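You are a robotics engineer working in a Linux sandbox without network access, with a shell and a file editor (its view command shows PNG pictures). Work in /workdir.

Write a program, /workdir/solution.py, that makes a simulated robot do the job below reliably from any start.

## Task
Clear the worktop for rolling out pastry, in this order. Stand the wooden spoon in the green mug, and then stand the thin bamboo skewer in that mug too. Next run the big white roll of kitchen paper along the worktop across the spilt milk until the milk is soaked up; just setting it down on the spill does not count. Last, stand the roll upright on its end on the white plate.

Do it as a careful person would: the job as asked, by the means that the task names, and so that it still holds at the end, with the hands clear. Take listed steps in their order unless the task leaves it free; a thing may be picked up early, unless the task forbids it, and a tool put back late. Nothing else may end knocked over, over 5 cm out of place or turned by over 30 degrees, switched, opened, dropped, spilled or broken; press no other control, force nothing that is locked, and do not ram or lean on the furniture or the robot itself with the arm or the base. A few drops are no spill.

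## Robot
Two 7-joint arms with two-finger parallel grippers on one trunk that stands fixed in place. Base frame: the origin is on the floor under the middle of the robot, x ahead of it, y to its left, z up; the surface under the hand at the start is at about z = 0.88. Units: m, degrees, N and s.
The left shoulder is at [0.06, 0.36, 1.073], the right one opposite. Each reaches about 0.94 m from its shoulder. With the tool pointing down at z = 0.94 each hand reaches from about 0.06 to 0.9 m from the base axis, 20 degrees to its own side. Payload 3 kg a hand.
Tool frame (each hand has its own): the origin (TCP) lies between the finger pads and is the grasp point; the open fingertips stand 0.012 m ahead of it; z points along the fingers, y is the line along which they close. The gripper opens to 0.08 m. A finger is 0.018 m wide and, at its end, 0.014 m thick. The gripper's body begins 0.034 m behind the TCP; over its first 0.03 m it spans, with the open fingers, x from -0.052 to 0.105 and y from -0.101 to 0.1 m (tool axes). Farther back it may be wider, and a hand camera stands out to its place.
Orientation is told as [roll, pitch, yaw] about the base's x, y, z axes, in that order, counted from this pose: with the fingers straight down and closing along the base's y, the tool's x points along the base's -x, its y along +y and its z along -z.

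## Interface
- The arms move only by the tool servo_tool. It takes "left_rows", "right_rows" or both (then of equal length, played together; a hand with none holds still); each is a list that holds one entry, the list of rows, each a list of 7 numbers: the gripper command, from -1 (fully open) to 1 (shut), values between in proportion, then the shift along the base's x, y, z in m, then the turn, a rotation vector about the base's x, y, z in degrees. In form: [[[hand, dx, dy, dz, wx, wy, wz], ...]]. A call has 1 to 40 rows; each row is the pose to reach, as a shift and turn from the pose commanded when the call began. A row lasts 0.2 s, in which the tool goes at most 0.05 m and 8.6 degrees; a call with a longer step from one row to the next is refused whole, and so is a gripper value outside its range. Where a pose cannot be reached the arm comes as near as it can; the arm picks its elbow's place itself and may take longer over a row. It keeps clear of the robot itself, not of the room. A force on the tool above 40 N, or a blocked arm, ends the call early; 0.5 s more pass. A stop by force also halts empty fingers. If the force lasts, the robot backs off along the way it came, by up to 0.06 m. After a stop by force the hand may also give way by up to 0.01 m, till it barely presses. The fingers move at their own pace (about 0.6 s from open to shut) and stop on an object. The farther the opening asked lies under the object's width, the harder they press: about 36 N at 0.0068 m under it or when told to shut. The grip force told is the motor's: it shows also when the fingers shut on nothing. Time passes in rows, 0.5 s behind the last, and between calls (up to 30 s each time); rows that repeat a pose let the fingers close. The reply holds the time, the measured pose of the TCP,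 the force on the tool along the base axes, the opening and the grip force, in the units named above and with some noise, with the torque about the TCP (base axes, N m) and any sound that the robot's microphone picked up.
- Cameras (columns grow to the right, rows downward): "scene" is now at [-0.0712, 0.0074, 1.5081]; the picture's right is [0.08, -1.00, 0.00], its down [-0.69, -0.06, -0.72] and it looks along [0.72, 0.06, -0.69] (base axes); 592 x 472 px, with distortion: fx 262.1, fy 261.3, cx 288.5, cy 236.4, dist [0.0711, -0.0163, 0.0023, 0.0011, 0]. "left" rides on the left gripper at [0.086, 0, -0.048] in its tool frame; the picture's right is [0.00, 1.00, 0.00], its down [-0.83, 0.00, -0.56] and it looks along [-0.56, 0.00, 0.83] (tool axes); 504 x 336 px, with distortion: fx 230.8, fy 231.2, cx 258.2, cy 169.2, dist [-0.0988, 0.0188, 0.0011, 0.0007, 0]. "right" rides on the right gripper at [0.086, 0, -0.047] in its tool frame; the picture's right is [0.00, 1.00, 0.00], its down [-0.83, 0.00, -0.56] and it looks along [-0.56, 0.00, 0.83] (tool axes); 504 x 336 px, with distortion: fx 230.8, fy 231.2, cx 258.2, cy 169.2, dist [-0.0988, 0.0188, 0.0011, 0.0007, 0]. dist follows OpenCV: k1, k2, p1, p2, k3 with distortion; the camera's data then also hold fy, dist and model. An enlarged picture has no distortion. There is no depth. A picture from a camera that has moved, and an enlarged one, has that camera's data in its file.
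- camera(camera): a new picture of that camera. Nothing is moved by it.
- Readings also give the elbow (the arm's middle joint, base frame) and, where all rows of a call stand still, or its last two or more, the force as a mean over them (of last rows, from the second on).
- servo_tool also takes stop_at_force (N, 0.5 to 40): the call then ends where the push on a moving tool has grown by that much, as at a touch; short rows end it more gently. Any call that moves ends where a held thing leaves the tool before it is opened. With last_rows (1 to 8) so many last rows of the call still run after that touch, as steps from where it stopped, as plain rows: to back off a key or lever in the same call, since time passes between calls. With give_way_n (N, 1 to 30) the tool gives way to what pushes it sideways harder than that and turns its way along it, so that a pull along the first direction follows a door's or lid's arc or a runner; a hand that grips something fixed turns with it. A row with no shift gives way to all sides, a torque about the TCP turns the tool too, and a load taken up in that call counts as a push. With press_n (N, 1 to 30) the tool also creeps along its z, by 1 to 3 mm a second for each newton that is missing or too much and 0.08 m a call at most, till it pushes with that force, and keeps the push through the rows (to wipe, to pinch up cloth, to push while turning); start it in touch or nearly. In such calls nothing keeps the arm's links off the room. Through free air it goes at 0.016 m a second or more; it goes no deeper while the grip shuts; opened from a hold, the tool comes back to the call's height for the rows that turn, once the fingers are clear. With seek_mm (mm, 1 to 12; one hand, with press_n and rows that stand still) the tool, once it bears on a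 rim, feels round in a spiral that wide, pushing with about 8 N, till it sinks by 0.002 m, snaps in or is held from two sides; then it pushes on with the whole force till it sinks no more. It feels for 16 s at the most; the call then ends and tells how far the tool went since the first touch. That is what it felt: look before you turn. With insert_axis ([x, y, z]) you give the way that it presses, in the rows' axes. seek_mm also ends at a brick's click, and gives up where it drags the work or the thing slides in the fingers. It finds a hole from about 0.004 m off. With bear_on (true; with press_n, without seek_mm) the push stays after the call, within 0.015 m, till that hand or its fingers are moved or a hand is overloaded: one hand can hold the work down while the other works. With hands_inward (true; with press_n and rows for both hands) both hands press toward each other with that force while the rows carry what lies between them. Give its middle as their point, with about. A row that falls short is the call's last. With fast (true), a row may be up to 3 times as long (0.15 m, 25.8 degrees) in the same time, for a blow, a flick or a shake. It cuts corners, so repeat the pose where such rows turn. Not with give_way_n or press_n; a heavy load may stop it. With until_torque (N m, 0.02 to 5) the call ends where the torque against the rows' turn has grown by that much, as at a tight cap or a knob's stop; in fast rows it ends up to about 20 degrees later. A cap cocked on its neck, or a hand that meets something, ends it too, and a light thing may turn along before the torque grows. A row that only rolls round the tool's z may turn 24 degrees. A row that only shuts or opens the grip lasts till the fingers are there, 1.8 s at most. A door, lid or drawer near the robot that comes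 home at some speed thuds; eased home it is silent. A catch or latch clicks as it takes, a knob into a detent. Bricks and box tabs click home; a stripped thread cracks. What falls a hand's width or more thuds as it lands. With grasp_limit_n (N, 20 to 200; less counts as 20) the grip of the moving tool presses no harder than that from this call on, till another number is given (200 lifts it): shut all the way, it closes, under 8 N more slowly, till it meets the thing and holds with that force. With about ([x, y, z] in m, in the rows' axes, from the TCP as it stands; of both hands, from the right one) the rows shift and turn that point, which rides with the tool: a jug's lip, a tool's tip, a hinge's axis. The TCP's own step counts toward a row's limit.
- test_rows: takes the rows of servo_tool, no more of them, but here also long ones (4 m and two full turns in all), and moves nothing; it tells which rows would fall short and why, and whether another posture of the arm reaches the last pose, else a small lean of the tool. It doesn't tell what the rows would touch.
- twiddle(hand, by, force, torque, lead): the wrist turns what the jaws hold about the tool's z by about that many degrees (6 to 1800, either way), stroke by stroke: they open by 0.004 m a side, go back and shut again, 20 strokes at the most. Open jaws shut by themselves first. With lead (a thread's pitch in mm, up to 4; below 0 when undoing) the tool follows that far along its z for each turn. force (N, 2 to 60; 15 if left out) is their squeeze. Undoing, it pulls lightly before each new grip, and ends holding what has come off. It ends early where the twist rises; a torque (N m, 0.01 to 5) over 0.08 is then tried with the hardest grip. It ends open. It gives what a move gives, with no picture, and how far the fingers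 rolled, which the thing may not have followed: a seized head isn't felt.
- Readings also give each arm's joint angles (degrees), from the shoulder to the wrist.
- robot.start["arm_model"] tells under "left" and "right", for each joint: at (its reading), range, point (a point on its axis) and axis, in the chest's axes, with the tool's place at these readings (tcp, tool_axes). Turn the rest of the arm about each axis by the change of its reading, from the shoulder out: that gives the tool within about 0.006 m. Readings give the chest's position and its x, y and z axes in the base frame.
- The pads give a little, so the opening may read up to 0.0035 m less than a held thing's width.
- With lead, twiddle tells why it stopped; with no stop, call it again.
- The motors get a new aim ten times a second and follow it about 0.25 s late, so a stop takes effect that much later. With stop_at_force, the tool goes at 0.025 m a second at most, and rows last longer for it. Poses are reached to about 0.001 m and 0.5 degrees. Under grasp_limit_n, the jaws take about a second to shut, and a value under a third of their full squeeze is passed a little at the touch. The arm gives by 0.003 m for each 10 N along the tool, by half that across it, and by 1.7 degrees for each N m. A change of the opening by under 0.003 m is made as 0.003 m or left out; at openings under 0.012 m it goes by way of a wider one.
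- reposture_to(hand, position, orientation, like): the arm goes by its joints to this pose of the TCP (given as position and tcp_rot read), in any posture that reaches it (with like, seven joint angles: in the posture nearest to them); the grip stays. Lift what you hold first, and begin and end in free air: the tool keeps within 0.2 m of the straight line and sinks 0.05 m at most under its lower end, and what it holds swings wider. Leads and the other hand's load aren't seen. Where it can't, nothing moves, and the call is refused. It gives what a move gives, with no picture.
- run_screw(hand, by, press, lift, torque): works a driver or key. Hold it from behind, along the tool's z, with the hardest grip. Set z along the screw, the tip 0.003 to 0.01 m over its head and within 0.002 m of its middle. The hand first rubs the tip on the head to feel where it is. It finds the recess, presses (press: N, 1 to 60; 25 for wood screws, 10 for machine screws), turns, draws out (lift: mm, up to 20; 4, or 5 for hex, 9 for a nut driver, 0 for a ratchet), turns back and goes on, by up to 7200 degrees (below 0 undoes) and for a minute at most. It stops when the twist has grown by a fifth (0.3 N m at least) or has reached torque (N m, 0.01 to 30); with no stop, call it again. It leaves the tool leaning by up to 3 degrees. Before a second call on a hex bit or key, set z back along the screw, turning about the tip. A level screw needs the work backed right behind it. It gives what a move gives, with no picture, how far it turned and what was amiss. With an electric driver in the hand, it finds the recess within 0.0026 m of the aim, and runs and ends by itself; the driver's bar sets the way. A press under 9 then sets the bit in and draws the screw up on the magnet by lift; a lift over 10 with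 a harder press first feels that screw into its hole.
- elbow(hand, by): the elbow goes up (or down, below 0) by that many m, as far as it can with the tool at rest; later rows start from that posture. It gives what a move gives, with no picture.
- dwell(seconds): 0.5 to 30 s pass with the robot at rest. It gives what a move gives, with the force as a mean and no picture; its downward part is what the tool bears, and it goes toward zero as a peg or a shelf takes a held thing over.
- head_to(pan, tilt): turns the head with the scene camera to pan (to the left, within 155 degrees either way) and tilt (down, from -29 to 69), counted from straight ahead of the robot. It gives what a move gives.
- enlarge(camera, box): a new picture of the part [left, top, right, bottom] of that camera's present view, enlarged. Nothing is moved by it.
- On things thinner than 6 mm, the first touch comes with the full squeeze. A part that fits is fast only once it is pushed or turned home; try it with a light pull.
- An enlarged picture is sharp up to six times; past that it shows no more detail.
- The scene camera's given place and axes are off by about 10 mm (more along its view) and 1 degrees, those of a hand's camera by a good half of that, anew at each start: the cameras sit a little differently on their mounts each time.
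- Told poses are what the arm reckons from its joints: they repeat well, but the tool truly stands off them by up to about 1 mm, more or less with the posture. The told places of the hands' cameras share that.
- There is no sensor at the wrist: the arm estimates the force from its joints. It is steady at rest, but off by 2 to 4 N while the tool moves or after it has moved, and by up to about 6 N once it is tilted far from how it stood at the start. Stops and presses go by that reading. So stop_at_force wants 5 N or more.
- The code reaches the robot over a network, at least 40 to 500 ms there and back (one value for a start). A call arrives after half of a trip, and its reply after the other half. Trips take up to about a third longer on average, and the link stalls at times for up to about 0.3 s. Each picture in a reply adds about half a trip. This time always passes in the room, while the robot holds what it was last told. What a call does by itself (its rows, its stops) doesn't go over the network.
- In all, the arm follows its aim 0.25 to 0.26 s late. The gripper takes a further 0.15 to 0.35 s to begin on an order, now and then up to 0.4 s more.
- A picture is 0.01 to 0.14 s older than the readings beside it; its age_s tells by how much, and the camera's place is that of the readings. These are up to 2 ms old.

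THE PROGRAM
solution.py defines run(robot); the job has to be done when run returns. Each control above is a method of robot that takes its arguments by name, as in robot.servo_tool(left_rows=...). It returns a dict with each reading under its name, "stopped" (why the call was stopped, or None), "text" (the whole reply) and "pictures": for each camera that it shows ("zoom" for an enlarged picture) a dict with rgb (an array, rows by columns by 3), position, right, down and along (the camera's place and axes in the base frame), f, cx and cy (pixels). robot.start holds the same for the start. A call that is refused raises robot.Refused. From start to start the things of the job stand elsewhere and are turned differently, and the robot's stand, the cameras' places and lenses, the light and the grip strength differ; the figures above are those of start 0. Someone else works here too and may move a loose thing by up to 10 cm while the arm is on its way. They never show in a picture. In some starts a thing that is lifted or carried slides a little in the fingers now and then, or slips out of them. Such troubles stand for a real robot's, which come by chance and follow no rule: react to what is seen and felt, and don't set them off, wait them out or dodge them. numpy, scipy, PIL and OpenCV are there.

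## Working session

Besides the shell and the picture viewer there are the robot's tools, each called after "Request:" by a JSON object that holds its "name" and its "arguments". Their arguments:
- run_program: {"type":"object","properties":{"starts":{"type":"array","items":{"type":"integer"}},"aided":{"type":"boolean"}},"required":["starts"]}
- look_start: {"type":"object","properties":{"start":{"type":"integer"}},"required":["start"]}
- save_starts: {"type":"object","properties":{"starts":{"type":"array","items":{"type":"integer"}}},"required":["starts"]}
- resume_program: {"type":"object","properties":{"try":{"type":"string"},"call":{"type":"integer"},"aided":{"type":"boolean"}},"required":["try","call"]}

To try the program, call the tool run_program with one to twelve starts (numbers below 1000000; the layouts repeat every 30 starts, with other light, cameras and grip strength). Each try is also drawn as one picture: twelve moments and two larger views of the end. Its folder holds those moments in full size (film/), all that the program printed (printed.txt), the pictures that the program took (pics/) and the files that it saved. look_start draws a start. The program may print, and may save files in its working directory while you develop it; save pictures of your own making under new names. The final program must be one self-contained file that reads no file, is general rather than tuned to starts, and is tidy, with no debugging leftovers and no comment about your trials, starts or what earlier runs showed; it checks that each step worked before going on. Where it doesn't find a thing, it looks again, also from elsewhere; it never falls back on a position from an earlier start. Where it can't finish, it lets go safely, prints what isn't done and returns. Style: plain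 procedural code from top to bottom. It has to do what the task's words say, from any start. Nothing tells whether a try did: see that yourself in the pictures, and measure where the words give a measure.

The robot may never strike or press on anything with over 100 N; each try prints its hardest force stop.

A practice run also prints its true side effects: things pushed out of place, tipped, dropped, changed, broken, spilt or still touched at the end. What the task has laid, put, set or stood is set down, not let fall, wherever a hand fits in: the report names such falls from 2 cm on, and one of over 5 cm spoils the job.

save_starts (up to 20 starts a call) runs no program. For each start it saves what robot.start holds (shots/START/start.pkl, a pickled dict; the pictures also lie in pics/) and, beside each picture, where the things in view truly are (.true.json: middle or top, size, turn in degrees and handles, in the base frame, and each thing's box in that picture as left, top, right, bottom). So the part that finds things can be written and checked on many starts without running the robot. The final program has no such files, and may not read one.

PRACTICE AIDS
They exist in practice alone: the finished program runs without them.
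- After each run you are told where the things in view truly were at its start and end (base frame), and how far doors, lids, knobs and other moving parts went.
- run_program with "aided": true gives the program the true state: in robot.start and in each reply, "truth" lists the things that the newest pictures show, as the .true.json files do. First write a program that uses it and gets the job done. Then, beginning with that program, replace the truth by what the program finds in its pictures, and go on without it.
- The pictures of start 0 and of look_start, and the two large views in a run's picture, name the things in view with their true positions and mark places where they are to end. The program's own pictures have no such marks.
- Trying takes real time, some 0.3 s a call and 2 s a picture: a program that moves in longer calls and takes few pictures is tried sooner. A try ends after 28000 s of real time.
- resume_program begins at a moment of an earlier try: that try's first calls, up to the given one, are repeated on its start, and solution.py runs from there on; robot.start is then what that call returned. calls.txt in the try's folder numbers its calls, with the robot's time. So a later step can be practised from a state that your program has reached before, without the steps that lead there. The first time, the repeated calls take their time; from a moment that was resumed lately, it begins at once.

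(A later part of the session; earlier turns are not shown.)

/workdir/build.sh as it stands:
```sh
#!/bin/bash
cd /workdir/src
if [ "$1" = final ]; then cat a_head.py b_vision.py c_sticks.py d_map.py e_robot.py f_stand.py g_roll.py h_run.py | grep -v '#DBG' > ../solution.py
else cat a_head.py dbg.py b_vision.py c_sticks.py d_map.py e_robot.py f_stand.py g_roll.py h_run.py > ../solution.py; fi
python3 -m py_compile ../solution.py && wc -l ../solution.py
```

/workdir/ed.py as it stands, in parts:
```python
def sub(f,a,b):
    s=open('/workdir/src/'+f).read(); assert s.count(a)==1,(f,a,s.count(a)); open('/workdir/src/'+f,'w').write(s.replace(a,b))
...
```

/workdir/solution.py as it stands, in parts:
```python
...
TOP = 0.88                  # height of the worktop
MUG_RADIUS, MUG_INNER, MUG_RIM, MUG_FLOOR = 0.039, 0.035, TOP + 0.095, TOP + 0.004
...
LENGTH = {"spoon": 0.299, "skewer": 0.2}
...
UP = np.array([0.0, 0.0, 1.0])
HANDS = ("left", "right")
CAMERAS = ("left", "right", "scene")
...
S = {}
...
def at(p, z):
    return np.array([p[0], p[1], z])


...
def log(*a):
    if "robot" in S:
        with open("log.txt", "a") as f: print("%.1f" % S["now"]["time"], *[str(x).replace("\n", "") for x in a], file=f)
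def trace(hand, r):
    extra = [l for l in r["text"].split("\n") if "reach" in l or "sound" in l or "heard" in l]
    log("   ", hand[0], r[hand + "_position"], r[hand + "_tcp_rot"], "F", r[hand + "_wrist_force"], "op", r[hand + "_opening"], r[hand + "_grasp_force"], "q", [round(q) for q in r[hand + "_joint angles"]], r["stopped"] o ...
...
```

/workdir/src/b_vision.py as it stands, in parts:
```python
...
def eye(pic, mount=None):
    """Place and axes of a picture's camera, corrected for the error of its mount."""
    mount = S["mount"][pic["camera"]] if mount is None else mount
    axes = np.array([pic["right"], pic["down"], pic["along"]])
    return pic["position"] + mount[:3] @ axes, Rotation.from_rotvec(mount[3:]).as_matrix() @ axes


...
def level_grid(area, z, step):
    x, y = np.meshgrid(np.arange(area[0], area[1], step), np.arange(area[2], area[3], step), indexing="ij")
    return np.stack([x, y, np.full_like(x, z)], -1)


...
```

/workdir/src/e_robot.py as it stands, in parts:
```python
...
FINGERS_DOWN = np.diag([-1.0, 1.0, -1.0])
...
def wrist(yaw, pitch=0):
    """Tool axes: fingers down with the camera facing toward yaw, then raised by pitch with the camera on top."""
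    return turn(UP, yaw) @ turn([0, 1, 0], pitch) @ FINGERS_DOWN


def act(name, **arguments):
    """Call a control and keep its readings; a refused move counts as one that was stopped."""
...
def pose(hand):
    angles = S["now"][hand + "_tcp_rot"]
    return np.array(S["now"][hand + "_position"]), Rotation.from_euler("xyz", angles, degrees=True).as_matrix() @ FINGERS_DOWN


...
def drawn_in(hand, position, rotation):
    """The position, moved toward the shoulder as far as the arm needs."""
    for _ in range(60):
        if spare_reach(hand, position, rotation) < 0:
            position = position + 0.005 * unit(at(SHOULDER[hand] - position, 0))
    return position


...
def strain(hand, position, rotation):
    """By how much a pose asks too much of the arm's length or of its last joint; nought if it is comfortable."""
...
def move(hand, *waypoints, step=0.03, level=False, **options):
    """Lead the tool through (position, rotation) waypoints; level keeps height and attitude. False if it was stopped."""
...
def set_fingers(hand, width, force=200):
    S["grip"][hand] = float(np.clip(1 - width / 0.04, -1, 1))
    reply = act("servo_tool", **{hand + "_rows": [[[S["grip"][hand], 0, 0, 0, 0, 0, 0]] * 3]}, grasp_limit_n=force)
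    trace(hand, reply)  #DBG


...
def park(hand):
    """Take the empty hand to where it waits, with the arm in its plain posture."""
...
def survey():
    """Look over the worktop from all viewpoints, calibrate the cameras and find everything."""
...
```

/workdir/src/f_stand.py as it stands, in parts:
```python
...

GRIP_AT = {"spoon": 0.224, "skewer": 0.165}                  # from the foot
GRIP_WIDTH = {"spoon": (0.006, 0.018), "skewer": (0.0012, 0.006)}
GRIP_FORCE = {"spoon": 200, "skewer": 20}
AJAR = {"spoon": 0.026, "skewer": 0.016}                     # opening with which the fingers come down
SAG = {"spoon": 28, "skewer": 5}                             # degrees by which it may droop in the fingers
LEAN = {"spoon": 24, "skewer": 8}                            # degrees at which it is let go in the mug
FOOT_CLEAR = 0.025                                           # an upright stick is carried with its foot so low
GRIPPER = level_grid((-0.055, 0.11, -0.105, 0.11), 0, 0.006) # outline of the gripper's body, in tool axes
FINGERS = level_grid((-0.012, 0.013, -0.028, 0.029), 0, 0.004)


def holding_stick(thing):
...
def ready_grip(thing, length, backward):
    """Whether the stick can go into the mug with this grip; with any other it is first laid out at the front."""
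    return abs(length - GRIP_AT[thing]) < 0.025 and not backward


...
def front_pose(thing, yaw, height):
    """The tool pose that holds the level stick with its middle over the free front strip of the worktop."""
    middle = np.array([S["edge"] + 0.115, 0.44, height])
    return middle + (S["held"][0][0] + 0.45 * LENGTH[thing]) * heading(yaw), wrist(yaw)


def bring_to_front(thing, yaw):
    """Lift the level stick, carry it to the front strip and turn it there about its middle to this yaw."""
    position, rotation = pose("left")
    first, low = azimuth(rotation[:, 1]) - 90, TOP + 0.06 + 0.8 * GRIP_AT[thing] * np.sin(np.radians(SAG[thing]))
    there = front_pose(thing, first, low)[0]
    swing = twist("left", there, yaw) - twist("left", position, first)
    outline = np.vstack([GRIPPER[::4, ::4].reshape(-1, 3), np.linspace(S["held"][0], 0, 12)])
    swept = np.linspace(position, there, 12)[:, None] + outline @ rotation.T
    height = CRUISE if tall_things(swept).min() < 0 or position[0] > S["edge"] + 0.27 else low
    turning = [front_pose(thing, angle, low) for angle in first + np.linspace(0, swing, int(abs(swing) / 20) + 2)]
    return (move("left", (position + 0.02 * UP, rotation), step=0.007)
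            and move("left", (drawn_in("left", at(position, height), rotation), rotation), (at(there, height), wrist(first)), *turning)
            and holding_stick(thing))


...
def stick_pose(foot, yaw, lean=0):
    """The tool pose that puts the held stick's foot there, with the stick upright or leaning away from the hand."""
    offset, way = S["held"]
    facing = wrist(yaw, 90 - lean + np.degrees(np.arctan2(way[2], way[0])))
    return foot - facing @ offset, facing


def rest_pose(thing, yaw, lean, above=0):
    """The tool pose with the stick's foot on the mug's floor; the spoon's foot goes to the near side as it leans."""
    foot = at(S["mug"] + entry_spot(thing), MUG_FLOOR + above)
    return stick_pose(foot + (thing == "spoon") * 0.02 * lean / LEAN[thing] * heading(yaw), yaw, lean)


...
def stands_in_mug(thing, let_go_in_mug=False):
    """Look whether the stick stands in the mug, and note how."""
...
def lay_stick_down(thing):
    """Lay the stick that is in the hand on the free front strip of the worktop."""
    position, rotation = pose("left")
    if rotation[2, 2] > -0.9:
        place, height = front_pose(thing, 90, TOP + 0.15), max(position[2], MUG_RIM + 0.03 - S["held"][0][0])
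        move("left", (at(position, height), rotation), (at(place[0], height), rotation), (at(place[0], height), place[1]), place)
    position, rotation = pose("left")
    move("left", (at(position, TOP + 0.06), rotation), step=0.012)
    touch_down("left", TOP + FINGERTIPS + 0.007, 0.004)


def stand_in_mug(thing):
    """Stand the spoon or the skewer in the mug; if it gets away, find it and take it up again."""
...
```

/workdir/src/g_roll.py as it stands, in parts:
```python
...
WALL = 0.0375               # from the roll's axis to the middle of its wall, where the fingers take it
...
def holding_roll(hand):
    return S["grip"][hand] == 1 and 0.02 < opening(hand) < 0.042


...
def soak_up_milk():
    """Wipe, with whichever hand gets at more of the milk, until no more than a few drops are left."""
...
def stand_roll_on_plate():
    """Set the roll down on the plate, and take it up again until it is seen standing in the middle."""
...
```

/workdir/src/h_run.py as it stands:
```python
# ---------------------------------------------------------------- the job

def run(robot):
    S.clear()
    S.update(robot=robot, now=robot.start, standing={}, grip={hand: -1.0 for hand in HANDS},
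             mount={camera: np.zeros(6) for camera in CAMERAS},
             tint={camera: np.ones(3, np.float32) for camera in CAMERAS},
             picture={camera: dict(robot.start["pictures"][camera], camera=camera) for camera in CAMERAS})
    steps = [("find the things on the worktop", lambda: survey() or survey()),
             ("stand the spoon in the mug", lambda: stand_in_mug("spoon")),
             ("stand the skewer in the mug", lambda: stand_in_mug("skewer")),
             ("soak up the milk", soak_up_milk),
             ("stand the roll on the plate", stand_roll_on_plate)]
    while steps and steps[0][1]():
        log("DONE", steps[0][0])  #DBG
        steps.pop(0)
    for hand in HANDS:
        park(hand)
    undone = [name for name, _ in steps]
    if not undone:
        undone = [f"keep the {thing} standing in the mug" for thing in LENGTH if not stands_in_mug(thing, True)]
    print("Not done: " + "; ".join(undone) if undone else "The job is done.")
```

Request:
{"name": "run_program", "arguments": {"starts": [102,114,115,116,117,118,119,120,121,122,123,124]}}

```text
start 102: the program ran to its end; ended at 300 s after 157 calls; force stops 0; side effects: none; picture: runs/020_start102/film.png
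truly, at the start (base frame, m): wooden spoon middle [0.649, 0.471, 0.888], turned 87.0 degrees; mug middle [0.782, 0.176, 0.927], turned -65.0 degrees; bamboo skewer middle [0.537, 0.37, 0.882], turned 87.0 degrees; kitchen roll middle [0.607, -0.048, 0.995], turned 148.0 degrees; side plate middle [0.578, -0.243, 0.89], turned -177.0 degrees
truly, at the end (base frame, m): wooden spoon middle [0.805, 0.15, 1.012], turned 126.0 degrees; mug middle [0.783, 0.176, 0.927], turned -65.0 degrees; bamboo skewer middle [0.803, 0.171, 0.98], turned 95.0 degrees; kitchen roll middle [0.576, -0.241, 1.001], turned 149.0 degrees; side plate middle [0.578, -0.243, 0.89], turned -177.0 degrees; oven glove middle [0.607, -0.519, 0.894], turned -86.0 degrees; teaspoon middle [0.8, 0.36, 0.887], turned -82.0 degrees; oven door middle [0.997, -0.411, 1.023], turned to -0.0 degrees (shut 0.0, open 88.0); whisk middle [0.785, 0.61, 0.907], turned -87.0 degrees
truly, parts that move: oven door turns from 0 (shut) to 88 (open) degrees: -0 at the start, -0 to -0 on the way, -0 at the end; baking cupboard drawer slides from 0 (shut) to 475 (open) mm: 0 at the start, 0 to 0 on the way, 0 at the end
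The job is done.

start 114: the program ran to its end; ended at 323 s after 204 calls; force stops 0; side effects: none; picture: runs/020_start114/film.png
truly, at the start (base frame, m): wooden spoon middle [0.605, 0.322, 0.888], turned -69.0 degrees; mug middle [0.806, 0.082, 0.927], turned 82.0 degrees; bamboo skewer middle [0.696, 0.297, 0.882], turned 97.0 degrees; kitchen roll middle [0.649, -0.166, 0.995], turned 5.0 degrees; side plate middle [0.69, -0.35, 0.89], turned -90.0 degrees
truly, at the end (base frame, m): wooden spoon middle [0.827, 0.018, 1.012], turned 118.0 degrees; mug middle [0.806, 0.081, 0.927], turned 83.0 degrees; bamboo skewer middle [0.802, 0.03, 0.976], turned 130.0 degrees; kitchen roll middle [0.688, -0.348, 1.001], turned 7.0 degrees; side plate middle [0.69, -0.35, 0.89], turned -90.0 degrees; whisk middle [0.835, 0.51, 0.907], turned -87.0 degrees
truly, parts that move: baking cupboard drawer slides from 0 (shut) to 475 (open) mm: 0 at the start, 0 to 0 on the way, 0 at the end; oven door turns from 0 (shut) to 88 (open) degrees: -0 at the start, -0 to -0 on the way, -0 at the end
The job is done.

start 115: the program ran to its end; ended at 305 s after 166 calls; force stops 0; side effects: none; picture: runs/020_start115/film.png
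truly, at the start (base frame, m): wooden spoon middle [0.721, 0.32, 0.888], turned 102.0 degrees; mug middle [0.812, 0.064, 0.927], turned -60.0 degrees; bamboo skewer middle [0.628, 0.337, 0.882], turned -77.0 degrees; kitchen roll middle [0.703, -0.127, 0.995], turned 146.0 degrees; side plate middle [0.696, -0.341, 0.89], turned -179.0 degrees; teaspoon middle [0.85, 0.26, 0.887], turned -82.0 degrees
truly, at the end (base frame, m): wooden spoon middle [0.83, 0.035, 1.012], turned 120.0 degrees; mug middle [0.812, 0.064, 0.927], turned -60.0 degrees; bamboo skewer middle [0.804, 0.047, 0.974], turned -51.0 degrees; kitchen roll middle [0.695, -0.341, 1.001], turned 145.0 degrees; side plate middle [0.696, -0.341, 0.89], turned -179.0 degrees; whisk middle [0.835, 0.51, 0.907], turned -87.0 degrees
truly, parts that move: baking cupboard drawer slides from 0 (shut) to 475 (open) mm: 0 at the start, 0 to 0 on the way, 0 at the end; oven door turns from 0 (shut) to 88 (open) degrees: -0 at the start, -0 to -0 on the way, -0 at the end
The job is done.

start 116: the program ran to its end; ended at 326 s after 165 calls; force stops 0; side effects: none; picture: runs/020_start116/film.png
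truly, at the start (base frame, m): wooden spoon middle [0.669, 0.328, 0.888], turned -93.0 degrees; mug middle [0.779, 0.098, 0.927], turned -167.0 degrees; bamboo skewer middle [0.564, 0.328, 0.882], turned -61.0 degrees; kitchen roll middle [0.623, -0.123, 0.995], turned 173.0 degrees; side plate middle [0.64, -0.3, 0.89], turned -90.0 degrees; teaspoon middle [0.8, 0.31, 0.887], turned -82.0 degrees
truly, at the end (base frame, m): wooden spoon middle [0.82, 0.056, 1.012], turned 120.0 degrees; mug middle [0.779, 0.098, 0.927], turned -167.0 degrees; bamboo skewer middle [0.823, 0.08, 0.977], turned 96.0 degrees; kitchen roll middle [0.639, -0.299, 1.001], turned 176.0 degrees; side plate middle [0.64, -0.3, 0.89], turned -90.0 degrees; whisk middle [0.785, 0.56, 0.907], turned -87.0 degrees; teaspoon middle [0.8, 0.31, 0.887], turned -82.0 degrees; oven door middle [0.997, -0.461, 1.023], turned to -0.0 degrees (shut 0.0, open 88.0); oven glove middle [0.607, -0.569, 0.894], turned -86.0 degrees
truly, parts that move: oven door turns from 0 (shut) to 88 (open) degrees: -0 at the start, -0 to -0 on the way, -0 at the end; baking cupboard drawer slides from 0 (shut) to 475 (open) mm: 0 at the start, 0 to 0 on the way, 0 at the end
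The job is done.

start 117: the program ran to its end; ended at 263 s after 161 calls; force stops 0; side effects: none; picture: runs/020_start117/film.png
truly, at the start (base frame, m): wooden spoon middle [0.733, 0.448, 0.888], turned 85.0 degrees; mug middle [0.817, 0.151, 0.927], turned 89.0 degrees; bamboo skewer middle [0.659, 0.436, 0.882], turned 105.0 degrees; kitchen roll middle [0.703, -0.079, 0.995], turned -68.0 degrees; side plate middle [0.659, -0.274, 0.89], turned -93.0 degrees
truly, at the end (base frame, m): wooden spoon middle [0.844, 0.089, 1.012], turned 122.0 degrees; mug middle [0.817, 0.151, 0.927], turned 89.0 degrees; bamboo skewer middle [0.822, 0.099, 0.977], turned 144.0 degrees; kitchen roll middle [0.66, -0.274, 1.001], turned -67.0 degrees; side plate middle [0.659, -0.274, 0.89], turned -93.0 degrees; oven glove middle [0.656, -0.569, 0.894], turned -86.0 degrees; whisk middle [0.835, 0.56, 0.907], turned -87.0 degrees
truly, parts that move: baking cupboard drawer slides from 0 (shut) to 475 (open) mm: 0 at the start, 0 to 0 on the way, 0 at the end
The job is done.

start 118: the program ran to its end; ended at 304 s after 198 calls; force stops 0; side effects: none; picture: runs/020_start118/film.png
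truly, at the start (base frame, m): wooden spoon middle [0.737, 0.481, 0.888], turned -95.0 degrees; mug middle [0.818, 0.11, 0.927], turned -13.0 degrees; bamboo skewer middle [0.644, 0.38, 0.882], turned -123.0 degrees; kitchen roll middle [0.653, -0.216, 0.995], turned 14.0 degrees; side plate middle [0.886, -0.394, 0.89], turned 95.0 degrees
truly, at the end (base frame, m): wooden spoon middle [0.827, 0.069, 1.012], turned 121.0 degrees; mug middle [0.818, 0.11, 0.927], turned -13.0 degrees; bamboo skewer middle [0.828, 0.093, 0.977], turned -82.0 degrees; kitchen roll middle [0.885, -0.397, 1.001], turned 7.0 degrees; side plate middle [0.886, -0.394, 0.89], turned 95.0 degrees; oven glove middle [0.656, -0.569, 0.894], turned -86.0 degrees; whisk middle [0.835, 0.56, 0.907], turned -87.0 degrees
truly, parts that move: top tool cabinet drawer slides from 0 (shut) to 475 (open) mm: 0 at the start, 0 to 0 on the way, 0 at the end; baking cupboard drawer slides from 0 (shut) to 475 (open) mm: 0 at the start, 0 to 0 on the way, 0 at the end; second tool cabinet drawer slides from 0 (shut) to 475 (open) mm: 0 at the start, 0 to 0 on the way, 0 at the end; oven door turns from 0 (shut) to 88 (open) degrees: -0 at the start, -0 to -0 on the way, -0 at the end; oven temperature dial turns from 0 (shut) to 270 (open) degrees: 0 at the start, 0 to 0 on the way, 0 at the end; oven timer dial turns from 0 (shut) to 270 (open) degrees: 0 at the start, 0 to 0 on the way, 0 at the end
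The job is done.

start 119: the program ran to its end; ended at 290 s after 167 calls; force stops 0; side effects: none; picture: runs/020_start119/film.png
truly, at the start (base frame, m): wooden spoon middle [0.559, 0.415, 0.888], turned 75.0 degrees; mug middle [0.775, 0.12, 0.927], turned 112.0 degrees; bamboo skewer middle [0.58, 0.2, 0.882], turned -163.0 degrees; kitchen roll middle [0.575, -0.074, 0.995], turned -29.0 degrees; side plate middle [0.635, -0.277, 0.89], turned 90.0 degrees
truly, at the end (base frame, m): wooden spoon middle [0.809, 0.06, 1.012], turned 122.0 degrees; mug middle [0.773, 0.12, 0.927], turned 114.0 degrees; bamboo skewer middle [0.784, 0.07, 0.975], turned -46.0 degrees; kitchen roll middle [0.636, -0.278, 1.001], turned -30.0 degrees; side plate middle [0.635, -0.277, 0.89], turned 90.0 degrees; whisk middle [0.785, 0.56, 0.907], turned -87.0 degrees; teaspoon middle [0.8, 0.31, 0.887], turned -82.0 degrees; oven door middle [0.997, -0.462, 1.023], turned to -0.0 degrees (shut 0.0, open 88.0); oven glove middle [0.606, -0.569, 0.894], turned -86.0 degrees
truly, parts that move: oven door turns from 0 (shut) to 88 (open) degrees: -0 at the start, -0 to -0 on the way, -0 at the end; baking cupboard drawer slides from 0 (shut) to 475 (open) mm: 0 at the start, 0 to 0 on the way, 0 at the end
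The job is done.

start 120: the program ran to its end; ended at 402 s after 202 calls; force stops 0; side effects: none; picture: runs/020_start120/film.png
truly, at the start (base frame, m): wooden spoon middle [0.739, 0.461, 0.888], turned 98.0 degrees; mug middle [0.835, 0.082, 0.927], turned 179.0 degrees; bamboo skewer middle [0.604, 0.513, 0.882], turned -86.0 degrees; kitchen roll middle [0.632, -0.077, 0.995], turned -128.0 degrees; side plate middle [0.69, -0.3, 0.89], turned -90.0 degrees
truly, at the end (base frame, m): wooden spoon middle [0.88, 0.038, 1.012], turned 120.0 degrees; mug middle [0.835, 0.082, 0.927], turned 179.0 degrees; bamboo skewer middle [0.856, 0.048, 0.976], turned -43.0 degrees; kitchen roll middle [0.69, -0.299, 1.001], turned -128.0 degrees; side plate middle [0.69, -0.3, 0.89], turned -90.0 degrees; oven glove middle [0.657, -0.569, 0.894], turned -86.0 degrees; whisk middle [0.835, 0.56, 0.907], turned -87.0 degrees
truly, parts that move: baking cupboard drawer slides from 0 (shut) to 475 (open) mm: 0 at the start, 0 to 0 on the way, 0 at the end; oven door turns from 0 (shut) to 88 (open) degrees: -0 at the start, -0 to -0 on the way, -0 at the end
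The job is done.

start 121: the program ran to its end; ended at 289 s after 162 calls; force stops 0; side effects: none; picture: runs/020_start121/film.png
truly, at the start (base frame, m): wooden spoon middle [0.601, 0.543, 0.888], turned -145.0 degrees; mug middle [0.801, 0.113, 0.927], turned -98.0 degrees; bamboo skewer middle [0.572, 0.326, 0.882], turned 80.0 degrees; kitchen roll middle [0.578, -0.075, 0.995], turned -151.0 degrees; side plate middle [0.64, -0.3, 0.89], turned -90.0 degrees
truly, at the end (base frame, m): wooden spoon middle [0.831, 0.087, 1.012], turned 122.0 degrees; mug middle [0.801, 0.113, 0.927], turned -98.0 degrees; bamboo skewer middle [0.814, 0.097, 0.982], turned 157.0 degrees; kitchen roll middle [0.641, -0.3, 1.001], turned -151.0 degrees; side plate middle [0.64, -0.3, 0.89], turned -90.0 degrees; whisk middle [0.785, 0.56, 0.907], turned -87.0 degrees; teaspoon middle [0.8, 0.31, 0.887], turned -82.0 degrees; oven door middle [0.997, -0.461, 1.023], turned to -0.0 degrees (shut 0.0, open 88.0); oven glove middle [0.607, -0.569, 0.894], turned -86.0 degrees
truly, parts that move: oven door turns from 0 (shut) to 88 (open) degrees: -0 at the start, -0 to -0 on the way, -0 at the end; top tool cabinet drawer slides from 0 (shut) to 475 (open) mm: 0 at the start, 0 to 0 on the way, 0 at the end; second tool cabinet drawer slides from 0 (shut) to 475 (open) mm: 0 at the start, 0 to 0 on the way, 0 at the end; baking cupboard drawer slides from 0 (shut) to 475 (open) mm: 0 at the start, 0 to 0 on the way, 0 at the end
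The job is done.

start 122: the program ran to its end; ended at 328 s after 160 calls; force stops 0; side effects: none; picture: runs/020_start122/film.png
truly, at the start (base frame, m): wooden spoon middle [0.688, 0.407, 0.888], turned -98.0 degrees; mug middle [0.768, 0.172, 0.927], turned 39.0 degrees; bamboo skewer middle [0.545, 0.349, 0.882], turned -64.0 degrees; kitchen roll middle [0.575, -0.029, 0.995], turned 18.0 degrees; side plate middle [0.644, -0.22, 0.89], turned -86.0 degrees
truly, at the end (base frame, m): wooden spoon middle [0.78, 0.116, 1.012], turned 122.0 degrees; mug middle [0.768, 0.172, 0.927], turned 39.0 degrees; bamboo skewer middle [0.781, 0.139, 0.978], turned 92.0 degrees; kitchen roll middle [0.643, -0.22, 1.001], turned 17.0 degrees; side plate middle [0.644, -0.22, 0.89], turned -86.0 degrees; oven glove middle [0.606, -0.519, 0.894], turned -86.0 degrees; teaspoon middle [0.8, 0.36, 0.887], turned -82.0 degrees; oven door middle [0.997, -0.412, 1.023], turned to -0.0 degrees (shut 0.0, open 88.0); whisk middle [0.785, 0.61, 0.907], turned -87.0 degrees
truly, parts that move: oven door turns from 0 (shut) to 88 (open) degrees: -0 at the start, -0 to -0 on the way, -0 at the end; baking cupboard drawer slides from 0 (shut) to 475 (open) mm: 0 at the start, 0 to 0 on the way, 0 at the end
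The job is done.

start 123: the program ran to its end; ended at 265 s after 161 calls; force stops 0; side effects: none; picture: runs/020_start123/film.png
truly, at the start (base frame, m): wooden spoon middle [0.695, 0.352, 0.888], turned -97.0 degrees; mug middle [0.821, 0.078, 0.927], turned -129.0 degrees; bamboo skewer middle [0.599, 0.325, 0.882], turned 79.0 degrees; kitchen roll middle [0.604, -0.1, 0.995], turned -102.0 degrees; side plate middle [0.69, -0.3, 0.89], turned -90.0 degrees
truly, at the end (base frame, m): wooden spoon middle [0.861, 0.049, 1.012], turned 123.0 degrees; mug middle [0.821, 0.078, 0.927], turned -129.0 degrees; bamboo skewer middle [0.836, 0.059, 0.974], turned 134.0 degrees; kitchen roll middle [0.689, -0.301, 1.001], turned -102.0 degrees; side plate middle [0.69, -0.3, 0.89], turned -90.0 degrees; oven glove middle [0.656, -0.569, 0.894], turned -86.0 degrees; whisk middle [0.835, 0.56, 0.907], turned -87.0 degrees
truly, parts that move: baking cupboard drawer slides from 0 (shut) to 475 (open) mm: 0 at the start, 0 to 0 on the way, 0 at the end; oven door turns from 0 (shut) to 88 (open) degrees: -0 at the start, -0 to -0 on the way, -0 at the end
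The job is done.

start 124: the program ran to its end; ended at 299 s after 176 calls; force stops 0; side effects: none; picture: runs/020_start124/film.png
truly, at the start (base frame, m): wooden spoon middle [0.591, 0.406, 0.888], turned 97.0 degrees; mug middle [0.844, -0.043, 0.927], turned 50.0 degrees; bamboo skewer middle [0.687, 0.249, 0.882], turned -74.0 degrees; kitchen roll middle [0.617, -0.135, 0.995], turned -27.0 degrees; side plate middle [0.69, -0.35, 0.89], turned -90.0 degrees
truly, at the end (base frame, m): wooden spoon middle [0.847, -0.107, 1.012], turned 114.0 degrees; mug middle [0.84, -0.044, 0.927], turned 54.0 degrees; bamboo skewer middle [0.83, -0.093, 0.98], turned 138.0 degrees; kitchen roll middle [0.689, -0.35, 1.001], turned -28.0 degrees; side plate middle [0.69, -0.35, 0.89], turned -90.0 degrees; whisk middle [0.835, 0.51, 0.907], turned -87.0 degrees
truly, parts that move: baking cupboard drawer slides from 0 (shut) to 475 (open) mm: 0 at the start, 0 to 0 on the way, 0 at the end; oven door turns from 0 (shut) to 88 (open) degrees: -0 at the start, -0 to -0 on the way, -0 at the end
The job is done.
```

```bash
cd /workdir; cat sm; ./sm 020; grep -h "milk left" runs/020_start*/log.txt | tail -30; grep -c "low look None" runs/020_start*/log.txt
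```

```text
#!/bin/bash
# summary of events per start
for d in runs/$1_start*; do s=${d##*start}; echo "== $s: $(./lg $1 $s | grep -E 'left the|attempt.*False|OOR|REFUSED|passed its|None|standing skewer|milk left|locate.* [0-9]{2,}\.[0-9]$|blocked' | sed -E -e 's/ [lr] \[.*(held thing left the tool|OOR|passed its limit|blocked).*/ \1/' -e 's/standing skewer/sk/' -e 's/\[[^]]*\] ([0-9.]+)$/\1/' -e 's/milk left cm2 ([0-9]+)[.0-9]*/milk \1/' -e 's/held thing left the tool/DROP/' | cut -c1-60 | head -${2:-14} | tr '\n' '|')"; done
== 102: 181.3 sk [-0. 0.1134 0.3256]|254.9 milk 0 unseen 0|293.1 sk [-0.0035 -0.0003 0.2457]|
== 114: 68.5 DROP|68.5 attempt spoon False False|159.0 DROP|159.0 attempt skewer False False|216.2 sk [-0.0302 0.1416 0.6417]|286.4 milk 0 unseen 0|321.1 sk [-0.0026 -0. 0.0511]|321.1 stands skewer None|
== 115: 181.7 sk [-0.0499 0.2116 0.6265]|257.8 milk 0 unseen 0|298.4 sk [-0.0642 -0. 0.0804]|298.4 stands skewer None|
== 116: 194.5 sk [-0.0335 -0.0037 0.3825]|276.1 milk 0 unseen 0|316.8 sk [-0. 0. 0.]|316.8 stands skewer None|
== 117: 161.6 sk [-0. 0.1388 0.231 ]|225.8 milk 0 unseen 0|260.1 sk [-0.0003 -0.0002 0.1018]|260.1 stands skewer None|
== 118: 157.9 sk [-0.0227 -0. 0.2914]|226.8 milk 8 unseen 0|267.8 milk 0 unseen 0|301.7 locate roll 22.9|301.7 sk [-0. 0. 0.0001]|301.7 stands skewer None|
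== 119: 182.3 sk [-0. 0.1606 0.4612]|249.7 milk 0 unseen 0|285.7 sk [-0.0047 0.0397 0.1949]|
== 120: 163.0 DROP|163.0 attempt skewer False False|203.8 DROP|203.8 attempt skewer False False|272.3 sk [-0.0049 0.2135 0.4351]|352.5 milk 0 unseen 0|393.5 sk [-0.0048 -0.0012 0.0848]|393.5 stands skewer None|
== 121: 180.9 sk [0.0476 0.147 0.4834]|249.2 milk 0 unseen 0|285.5 sk [-0.0016 0.1952 0.526 ]|
== 122: 201.5 sk [-0.0083 -0.0003 0.2747]|276.4 milk 0 unseen 0|317.9 sk [-0.0134 -0.0008 0.0285]|317.9 stands skewer None|
== 123: 163.8 sk [-0. 0.1919 0.498 ]|228.3 milk 0 unseen 0|262.1 sk [-0.041 -0. 0.1214]|262.1 stands skewer None|
== 124: 76.9 DROP|76.9 attempt spoon False False|196.3 sk [-0. 0.1218 0.2325]|262.9 milk 0 unseen 0|296.8 sk [-0.0015 0.1129 0.358 ]|
254.9 milk left cm2 0.0 unseen 0
286.4 milk left cm2 0.0 unseen 0
257.8 milk left cm2 0.32 unseen 0
276.1 milk left cm2 0.0 unseen 0
225.8 milk left cm2 0.0 unseen 0
226.8 milk left cm2 8.639999999999999 unseen 0
267.8 milk left cm2 0.0 unseen 0
249.7 milk left cm2 0.0 unseen 0
352.5 milk left cm2 0.0 unseen 0
249.2 milk left cm2 0.0 unseen 0
276.4 milk left cm2 0.7999999999999999 unseen 0
228.3 milk left cm2 0.0 unseen 0
262.9 milk left cm2 0.32 unseen 0
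runs/020_start102/log.txt:0
runs/020_start114/log.txt:0
runs/020_start115/log.txt:0
runs/020_start116/log.txt:0
runs/020_start117/log.txt:0
runs/020_start118/log.txt:0
runs/020_start119/log.txt:0
runs/020_start120/log.txt:0
runs/020_start121/log.txt:0
runs/020_start122/log.txt:0
runs/020_start123/log.txt:0
runs/020_start124/log.txt:0
```

View /workdir/runs/020_start120/film.png

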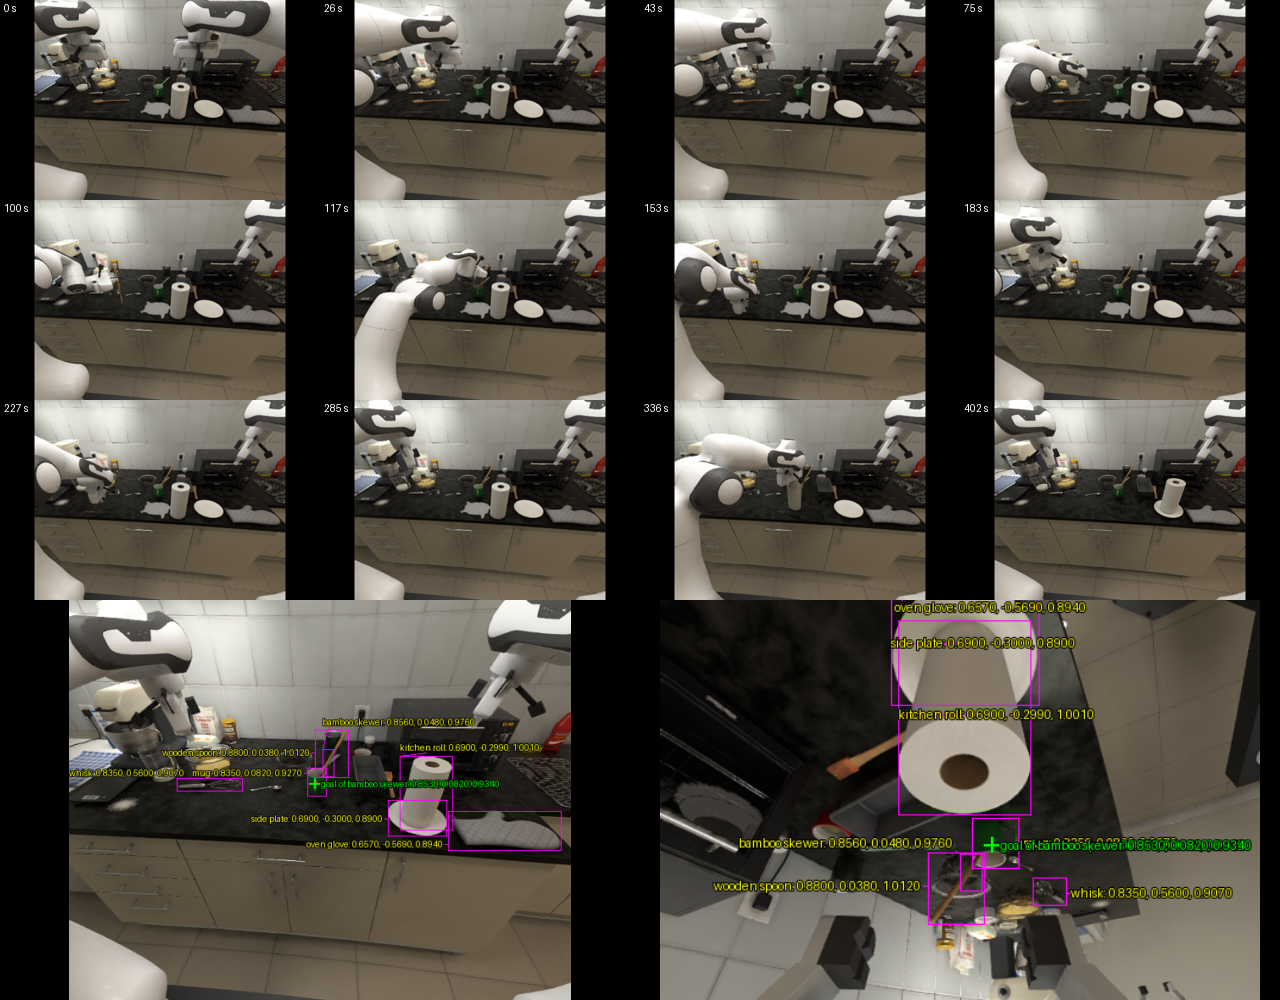

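```bash
cd /workdir; cat ed.py; ./build.sh final; awk 'length>120{print FILENAME": "FNR": "length}' src/[a-h]_*.py | wc -l; awk 'length>120 && !/#DBG/{print FILENAME":"FNR": "$0}' src/[a-h]_*.py; python3 -m pyflakes solution.py 2>&1 | head; for d in runs/01[5-9]_start* runs/020_start*; do awk '/DONE stand the skewer/{f=1} f&&/left the tool/{print FILENAME, $1}' $d/log.txt 2>/dev/null; done
```

```text
def sub(f,a,b):
    s=open('/workdir/src/'+f).read(); assert s.count(a)==1,(f,a,s.count(a)); open('/workdir/src/'+f,'w').write(s.replace(a,b))
def func(f,name,text):
    """replace top-level function name by text"""
    import re
    s=open('/workdir/src/'+f).read()
    m=re.search(r'^def %s\(.*?(?=^\S|\Z)'%name,s,re.S|re.M) 
    i=m.start(); j=i+len(re.match(r'def .*\n(?:[ \t].*\n|\n)*',s[i:]).group(0))
    open('/workdir/src/'+f,'w').write(s[:i]+(text.strip('\n')+'\n\n\n' if text.strip() else '')+s[j:])
1216 ../solution.py
23
src/b_vision.py:133:             pairs.append([(pics[k], (np.array(p) - eye(pics[k])[0]) @ eye(pics[k])[1].T) for k, p in ((i, here), (j, there))])
src/b_vision.py:186:     """Centre of the level circle whose edge lies near this one (sign 1: bright inside), and the share of it that shows."""
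src/b_vision.py:202:             fit = np.linalg.solve(model.T @ (model * weight[:, None]) + np.diag([0.05, 0.05, 3]), model.T @ (weight * offset))
src/c_sticks.py:53:     strip = (middle + steps[:, None, None] * along + sides[None, :, None] * np.array([-along[1], along[0]])).astype(np.float32)
src/c_sticks.py:54:     marks, seen = [cv2.remap(m.astype(np.uint8), strip[..., 1], strip[..., 0], cv2.INTER_NEAREST) for m in (marks, seen)]
src/c_sticks.py:57:     merit = score if expected is None else score - 0.6 * np.abs(steps[:len(score)] + length / 2 - (expected - middle) @ along)
src/c_sticks.py:84:     grip, middle = position + 0.008 * rotation[:, 2], position + rotation @ (S["held"][0] + LENGTH[thing] / 2 * S["held"][1])
src/c_sticks.py:98:     """Foot and top of a stick that the pictures show standing in the mug, or None. The spoon may hide the skewer in most."""
src/e_robot.py:38:     return np.array(S["now"][hand + "_position"]), Rotation.from_euler("xyz", angles, degrees=True).as_matrix() @ FINGERS_DOWN
src/e_robot.py:74:     """Lead the tool through (position, rotation) waypoints; level keeps height and attitude. False if it was stopped."""
src/e_robot.py:84:         count = int(max(np.linalg.norm(goal - position) / step, (abs(swing) + np.linalg.norm(rest)) / min(7.5, 400 * step))) + 1
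src/e_robot.py:92:         rows = np.array([[S["grip"][hand], *(p - position), *Rotation.from_matrix(r @ rotation.T).as_rotvec(degrees=True)]
src/e_robot.py:109:     """Lower the tool until it bears, as is expected at this height. The force reading is noisy: a stop above it is tried again."""
src/e_robot.py:148:         reply = act("reposture_to", hand=hand, position=list(place), orientation=[0, pitch, yaw], like=[float(q) for q in plain])
src/f_stand.py:32:     """Grasp point, tool axes, length that sticks out on the side away from the camera, and whether that is a spoon's handle."""
src/f_stand.py:50:             detour = 8 * abs(GRIP_AT[thing] - length) if ready_grip(thing, length, backward) else 1.2 + abs(length - LENGTH[thing] / 2)
src/f_stand.py:130:             and move("left", (drawn_in("left", at(position, height), rotation), rotation), (at(there, height), wrist(first)), *turning)
src/f_stand.py:141:         effort = strain("left", *stick_pose(spot + 0.035 * UP, yaw)) + strain("left", *rest_pose(thing, yaw, LEAN[thing] / 3))
src/f_stand.py:229:                 move("left", rest_pose(thing, yaw, 0, 0.003), rest_pose(thing, yaw, lean, 0.003), step=0.005, stop_at_force=9)
src/f_stand.py:230:             elif move("left", stick_pose(spot - 0.06 * UP, yaw), rest_pose(thing, yaw, lean, 0.008), step=0.005, stop_at_force=9):
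src/f_stand.py:270:         move("left", (at(position, height), rotation), (at(place[0], height), rotation), (at(place[0], height), place[1]), place)
src/g_roll.py:21:     """Grip the roll's wall from above, one finger in its core. Gives the direction from its axis to the hand, or None."""
src/g_roll.py:110:         if not (holding_roll(hand) and move(hand, (at(corner + WALL * side, position[2]), rotation), step=0.014, level=True)):
python3.13: No module named pyflakes
```

```bash
cd /workdir; cp -r src src_020; cat > /tmp/tidy.py <<'EOF'
import sys; sys.path.insert(0,'/workdir')
from ed import *
sub('b_vision.py','''            pairs.append([(pics[k], (np.array(p) - eye(pics[k])[0]) @ eye(pics[k])[1].T) for k, p in ((i, here), (j, there))])
''','''            pairs.append([(pic, (np.array(points) - eye(pic)[0]) @ eye(pic)[1].T)
                          for pic, points in ((pics[i], here), (pics[j], there))])
''')
sub('b_vision.py','''"""Centre of the level circle whose edge lies near this one (sign 1: bright inside), and the share of it that shows."""''',
'''"""Centre of the level circle whose edge lies near this one (sign 1: bright inside), and how much of it shows."""''')
sub('b_vision.py','''            fit = np.linalg.solve(model.T @ (model * weight[:, None]) + np.diag([0.05, 0.05, 3]), model.T @ (weight * offset))
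''','''            fit = np.linalg.solve(model.T @ (model * weight[:, None]) + np.diag([0.05, 0.05, 3]),
                                  model.T @ (weight * offset))
''')
sub('c_sticks.py','''    strip = (middle + steps[:, None, None] * along + sides[None, :, None] * np.array([-along[1], along[0]])).astype(np.float32)
    marks, seen = [cv2.remap(m.astype(np.uint8), strip[..., 1], strip[..., 0], cv2.INTER_NEAREST) for m in (marks, seen)]
''','''    strip = middle + steps[:, None, None] * along + sides[None, :, None] * np.array([-along[1], along[0]])
    rows, columns = strip[..., 0].astype(np.float32), strip[..., 1].astype(np.float32)
    marks, seen = [cv2.remap(mask.astype(np.uint8), columns, rows, cv2.INTER_NEAREST) for mask in (marks, seen)]
''')
sub('c_sticks.py','''    merit = score if expected is None else score - 0.6 * np.abs(steps[:len(score)] + length / 2 - (expected - middle) @ along)
''','''    merit = score
    if expected is not None:
        merit = score - 0.6 * np.abs(steps[:len(score)] + length / 2 - (expected - middle) @ along)
''')
sub('c_sticks.py','''    grip, middle = position + 0.008 * rotation[:, 2], position + rotation @ (S["held"][0] + LENGTH[thing] / 2 * S["held"][1])
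''','''    grip = position + 0.008 * rotation[:, 2]
    middle = position + rotation @ (S["held"][0] + LENGTH[thing] / 2 * S["held"][1])
''')
sub('c_sticks.py','''"""Foot and top of a stick that the pictures show standing in the mug, or None. The spoon may hide the skewer in most."""''',
'''"""Foot and top of a stick that the pictures show standing in the mug, or None. The spoon may hide the skewer."""''')
sub('e_robot.py','''    angles = S["now"][hand + "_tcp_rot"]
    return np.array(S["now"][hand + "_position"]), Rotation.from_euler("xyz", angles, degrees=True).as_matrix() @ FINGERS_DOWN
''','''    turned = Rotation.from_euler("xyz", S["now"][hand + "_tcp_rot"], degrees=True).as_matrix()
    return np.array(S["now"][hand + "_position"]), turned @ FINGERS_DOWN
''')
sub('e_robot.py','''"""Lead the tool through (position, rotation) waypoints; level keeps height and attitude. False if it was stopped."""''',
'''"""Lead the tool through (position, rotation) waypoints; level keeps height and attitude. False if stopped."""''')
sub('e_robot.py','''        count = int(max(np.linalg.norm(goal - position) / step, (abs(swing) + np.linalg.norm(rest)) / min(7.5, 400 * step))) + 1
''','''        count = 1 + int(max(np.linalg.norm(goal - position) / step,
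                            (abs(swing) + np.linalg.norm(rest)) / min(7.5, 400 * step)))
''')
sub('e_robot.py','''        rows = np.array([[S["grip"][hand], *(p - position), *Rotation.from_matrix(r @ rotation.T).as_rotvec(degrees=True)]
''','''        rows = np.array([[S["grip"][hand], *(p - position),
                          *Rotation.from_matrix(r @ rotation.T).as_rotvec(degrees=True)]
''')
sub('e_robot.py','''"""Lower the tool until it bears, as is expected at this height. The force reading is noisy: a stop above it is tried again."""''',
'''"""Lower the tool until it bears at about this height. The force reading is noisy, so a stop above it is retried."""''')
sub('e_robot.py','''        reply = act("reposture_to", hand=hand, position=list(place), orientation=[0, pitch, yaw], like=[float(q) for q in plain])
        trace(hand, reply)  #DBG
''','''        act("reposture_to", hand=hand, position=list(place), orientation=[0, pitch, yaw],
            like=[float(angle) for angle in plain])
        trace(hand, S["now"])  #DBG
''')
sub('e_robot.py','''    reply = act("servo_tool", **{hand + "_rows": [[[S["grip"][hand], 0, 0, 0, 0, 0, 0]] * 3]}, grasp_limit_n=force)
    trace(hand, reply)  #DBG
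''','''    act("servo_tool", **{hand + "_rows": [[[S["grip"][hand], 0, 0, 0, 0, 0, 0]] * 3]}, grasp_limit_n=force)
    trace(hand, S["now"])  #DBG
''')
sub('f_stand.py','''GRIP_AT = {"spoon": 0.224, "skewer": 0.165}                  # from the foot
GRIP_WIDTH = {"spoon": (0.006, 0.018), "skewer": (0.0012, 0.006)}
GRIP_FORCE = {"spoon": 200, "skewer": 20}
AJAR = {"spoon": 0.026, "skewer": 0.016}                     # opening with which the fingers come down
SAG = {"spoon": 28, "skewer": 5}                             # degrees by which it may droop in the fingers
LEAN = {"spoon": 24, "skewer": 8}                            # degrees at which it is let go in the mug
FOOT_CLEAR = 0.025                                           # an upright stick is carried with its foot so low
GRIPPER = level_grid((-0.055, 0.11, -0.105, 0.11), 0, 0.006) # outline of the gripper's body, in tool axes
''','''GRIP_AT = {"spoon": 0.224, "skewer": 0.165}     # from the foot
GRIP_WIDTH = {"spoon": (0.006, 0.018), "skewer": (0.0012, 0.006)}
GRIP_FORCE = {"spoon": 200, "skewer": 20}
AJAR = {"spoon": 0.026, "skewer": 0.016}        # opening with which the fingers come down
SAG = {"spoon": 28, "skewer": 5}                # degrees by which it may droop in the fingers
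LEAN = {"spoon": 24, "skewer": 8}               # degrees at which it is let go in the mug
FOOT_CLEAR = 0.025                              # an upright stick is carried with its foot so low

# Outlines of the gripper's body and of the fingers, in tool axes.
GRIPPER = level_grid((-0.055, 0.11, -0.105, 0.11), 0, 0.006)
''')
sub('f_stand.py','''"""Grasp point, tool axes, length that sticks out on the side away from the camera, and whether that is a spoon's handle."""''',
'''"""Grasp point, tool axes, length that sticks out away from the camera, and whether that is the spoon's handle."""''')
sub('f_stand.py','''            detour = 8 * abs(GRIP_AT[thing] - length) if ready_grip(thing, length, backward) else 1.2 + abs(length - LENGTH[thing] / 2)
''','''            if ready_grip(thing, length, backward):
                detour = 8 * abs(GRIP_AT[thing] - length)
            else:
                detour = 1.2 + abs(length - LENGTH[thing] / 2)
''')
sub('f_stand.py','''    turning = [front_pose(thing, angle, low) for angle in first + np.linspace(0, swing, int(abs(swing) / 20) + 2)]
    return (move("left", (position + 0.02 * UP, rotation), step=0.007)
            and move("left", (drawn_in("left", at(position, height), rotation), rotation), (at(there, height), wrist(first)), *turning)
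''','''    across = [(drawn_in("left", at(position, height), rotation), rotation), (at(there, height), wrist(first))]
    turning = [front_pose(thing, angle, low) for angle in first + np.linspace(0, swing, int(abs(swing) / 20) + 2)]
    return (move("left", (position + 0.02 * UP, rotation), step=0.007)
            and move("left", *across, *turning)
''')
sub('f_stand.py','''        effort = strain("left", *stick_pose(spot + 0.035 * UP, yaw)) + strain("left", *rest_pose(thing, yaw, LEAN[thing] / 3))
''','''        effort = (strain("left", *stick_pose(spot + 0.035 * UP, yaw))
                  + strain("left", *rest_pose(thing, yaw, LEAN[thing] / 3)))
''')
sub('f_stand.py','''                move("left", rest_pose(thing, yaw, 0, 0.003), rest_pose(thing, yaw, lean, 0.003), step=0.005, stop_at_force=9)
            elif move("left", stick_pose(spot - 0.06 * UP, yaw), rest_pose(thing, yaw, lean, 0.008), step=0.005, stop_at_force=9):
''','''                move("left", rest_pose(thing, yaw, 0, 0.003), rest_pose(thing, yaw, lean, 0.003),
                     step=0.005, stop_at_force=9)
            elif move("left", stick_pose(spot - 0.06 * UP, yaw), rest_pose(thing, yaw, lean, 0.008),
                      step=0.005, stop_at_force=9):
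''')
sub('f_stand.py','''        place, height = front_pose(thing, 90, TOP + 0.15), max(position[2], MUG_RIM + 0.03 - S["held"][0][0])
        move("left", (at(position, height), rotation), (at(place[0], height), rotation), (at(place[0], height), place[1]), place)
''','''        place, facing = front_pose(thing, 90, TOP + 0.15)
        above = at(place, max(position[2], MUG_RIM + 0.03 - S["held"][0][0]))
        move("left", (at(position, above[2]), rotation), (above, rotation), (above, facing), (place, facing))
''')
sub('g_roll.py','''"""Grip the roll's wall from above, one finger in its core. Gives the direction from its axis to the hand, or None."""''',
'''"""Grip the roll's wall from above, one finger in its core. Gives the side that the hand is on, or None."""''')
sub('g_roll.py','''        if not (holding_roll(hand) and move(hand, (at(corner + WALL * side, position[2]), rotation), step=0.014, level=True)):
''','''        goal = at(corner + WALL * side, position[2])
        if not (holding_roll(hand) and move(hand, (goal, rotation), step=0.014, level=True)):
''')
open('/workdir/src/h_run.py','w').write('''# ---------------------------------------------------------------- the job

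STEPS = ["stand the spoon in the mug", "stand the skewer in the mug", "soak up the milk", "stand the roll on the plate"]


def take_steps():
    """Do the steps in their order, each only once the one before has worked. Gives those that are not done."""
    if not (survey() or survey()):
        return ["find the things on the worktop"] + STEPS
    log("DONE survey")  #DBG
    if not stand_in_mug("spoon"):
        return STEPS
    log("DONE stand the spoon")  #DBG
    if not stand_in_mug("skewer"):
        return STEPS[1:]
    log("DONE stand the skewer")  #DBG
    if not soak_up_milk():
        return STEPS[2:]
    log("DONE milk")  #DBG
    if not stand_roll_on_plate():
        return STEPS[3:]
    log("DONE roll")  #DBG
    return []


def run(robot):
    S.clear()
    S.update(robot=robot, now=robot.start, standing={}, grip={hand: -1.0 for hand in HANDS},
             mount={camera: np.zeros(6) for camera in CAMERAS},
             tint={camera: np.ones(3, np.float32) for camera in CAMERAS},
             picture={camera: dict(robot.start["pictures"][camera], camera=camera) for camera in CAMERAS})
    undone = take_steps()
    for hand in HANDS:
        park(hand)
    if not undone:
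        undone = [f"keep the {thing} standing in the mug" for thing in LENGTH if not stands_in_mug(thing, True)]
    print("Not done: " + "; ".join(undone) if undone else "The job is done.")
''')
EOF
python3 /tmp/tidy.py && ./build.sh final && awk 'length>120{print FNR": "$0}' solution.py; grep -n "log(\|trace(\|keep(\|pickle\|open(" solution.py; python3 - <<'EOF'
import ast,re
src=open('/workdir/solution.py').read()
t=ast.parse(src)
names=[n.name for n in t.body if isinstance(n,ast.FunctionDef)]
for n in t.body:
    if isinstance(n,ast.Assign):
        names+= [x.id for tt in n.targets for x in ast.walk(tt) if isinstance(x,ast.Name)]
for n in names:
    if len(re.findall(r'\b'+n+r'\b',src))<2: print('unused',n)
for f in t.body:
    if isinstance(f,ast.FunctionDef):
        st={x.id for x in ast.walk(f) if isinstance(x,ast.Name) and isinstance(x.ctx,ast.Store)}|{a.arg for a in f.args.args}
        ld={x.id for x in ast.walk(f) if isinstance(x,ast.Name) and isinstance(x.ctx,ast.Load)}
        if st-ld-{'_'}: print(f.name,st-ld)
        sh=st&set(names)
        if sh: print('shadows',f.name,sh)
EOF
./build.sh
```

```text
1247 ../solution.py
156:    level = np.log(grey + 8)
229:    level = blur(np.log(colours.mean(2) + 10), 1)
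shadows match_marbling {'shift'}
shadows longest_line {'run'}
1282 ../solution.py
```

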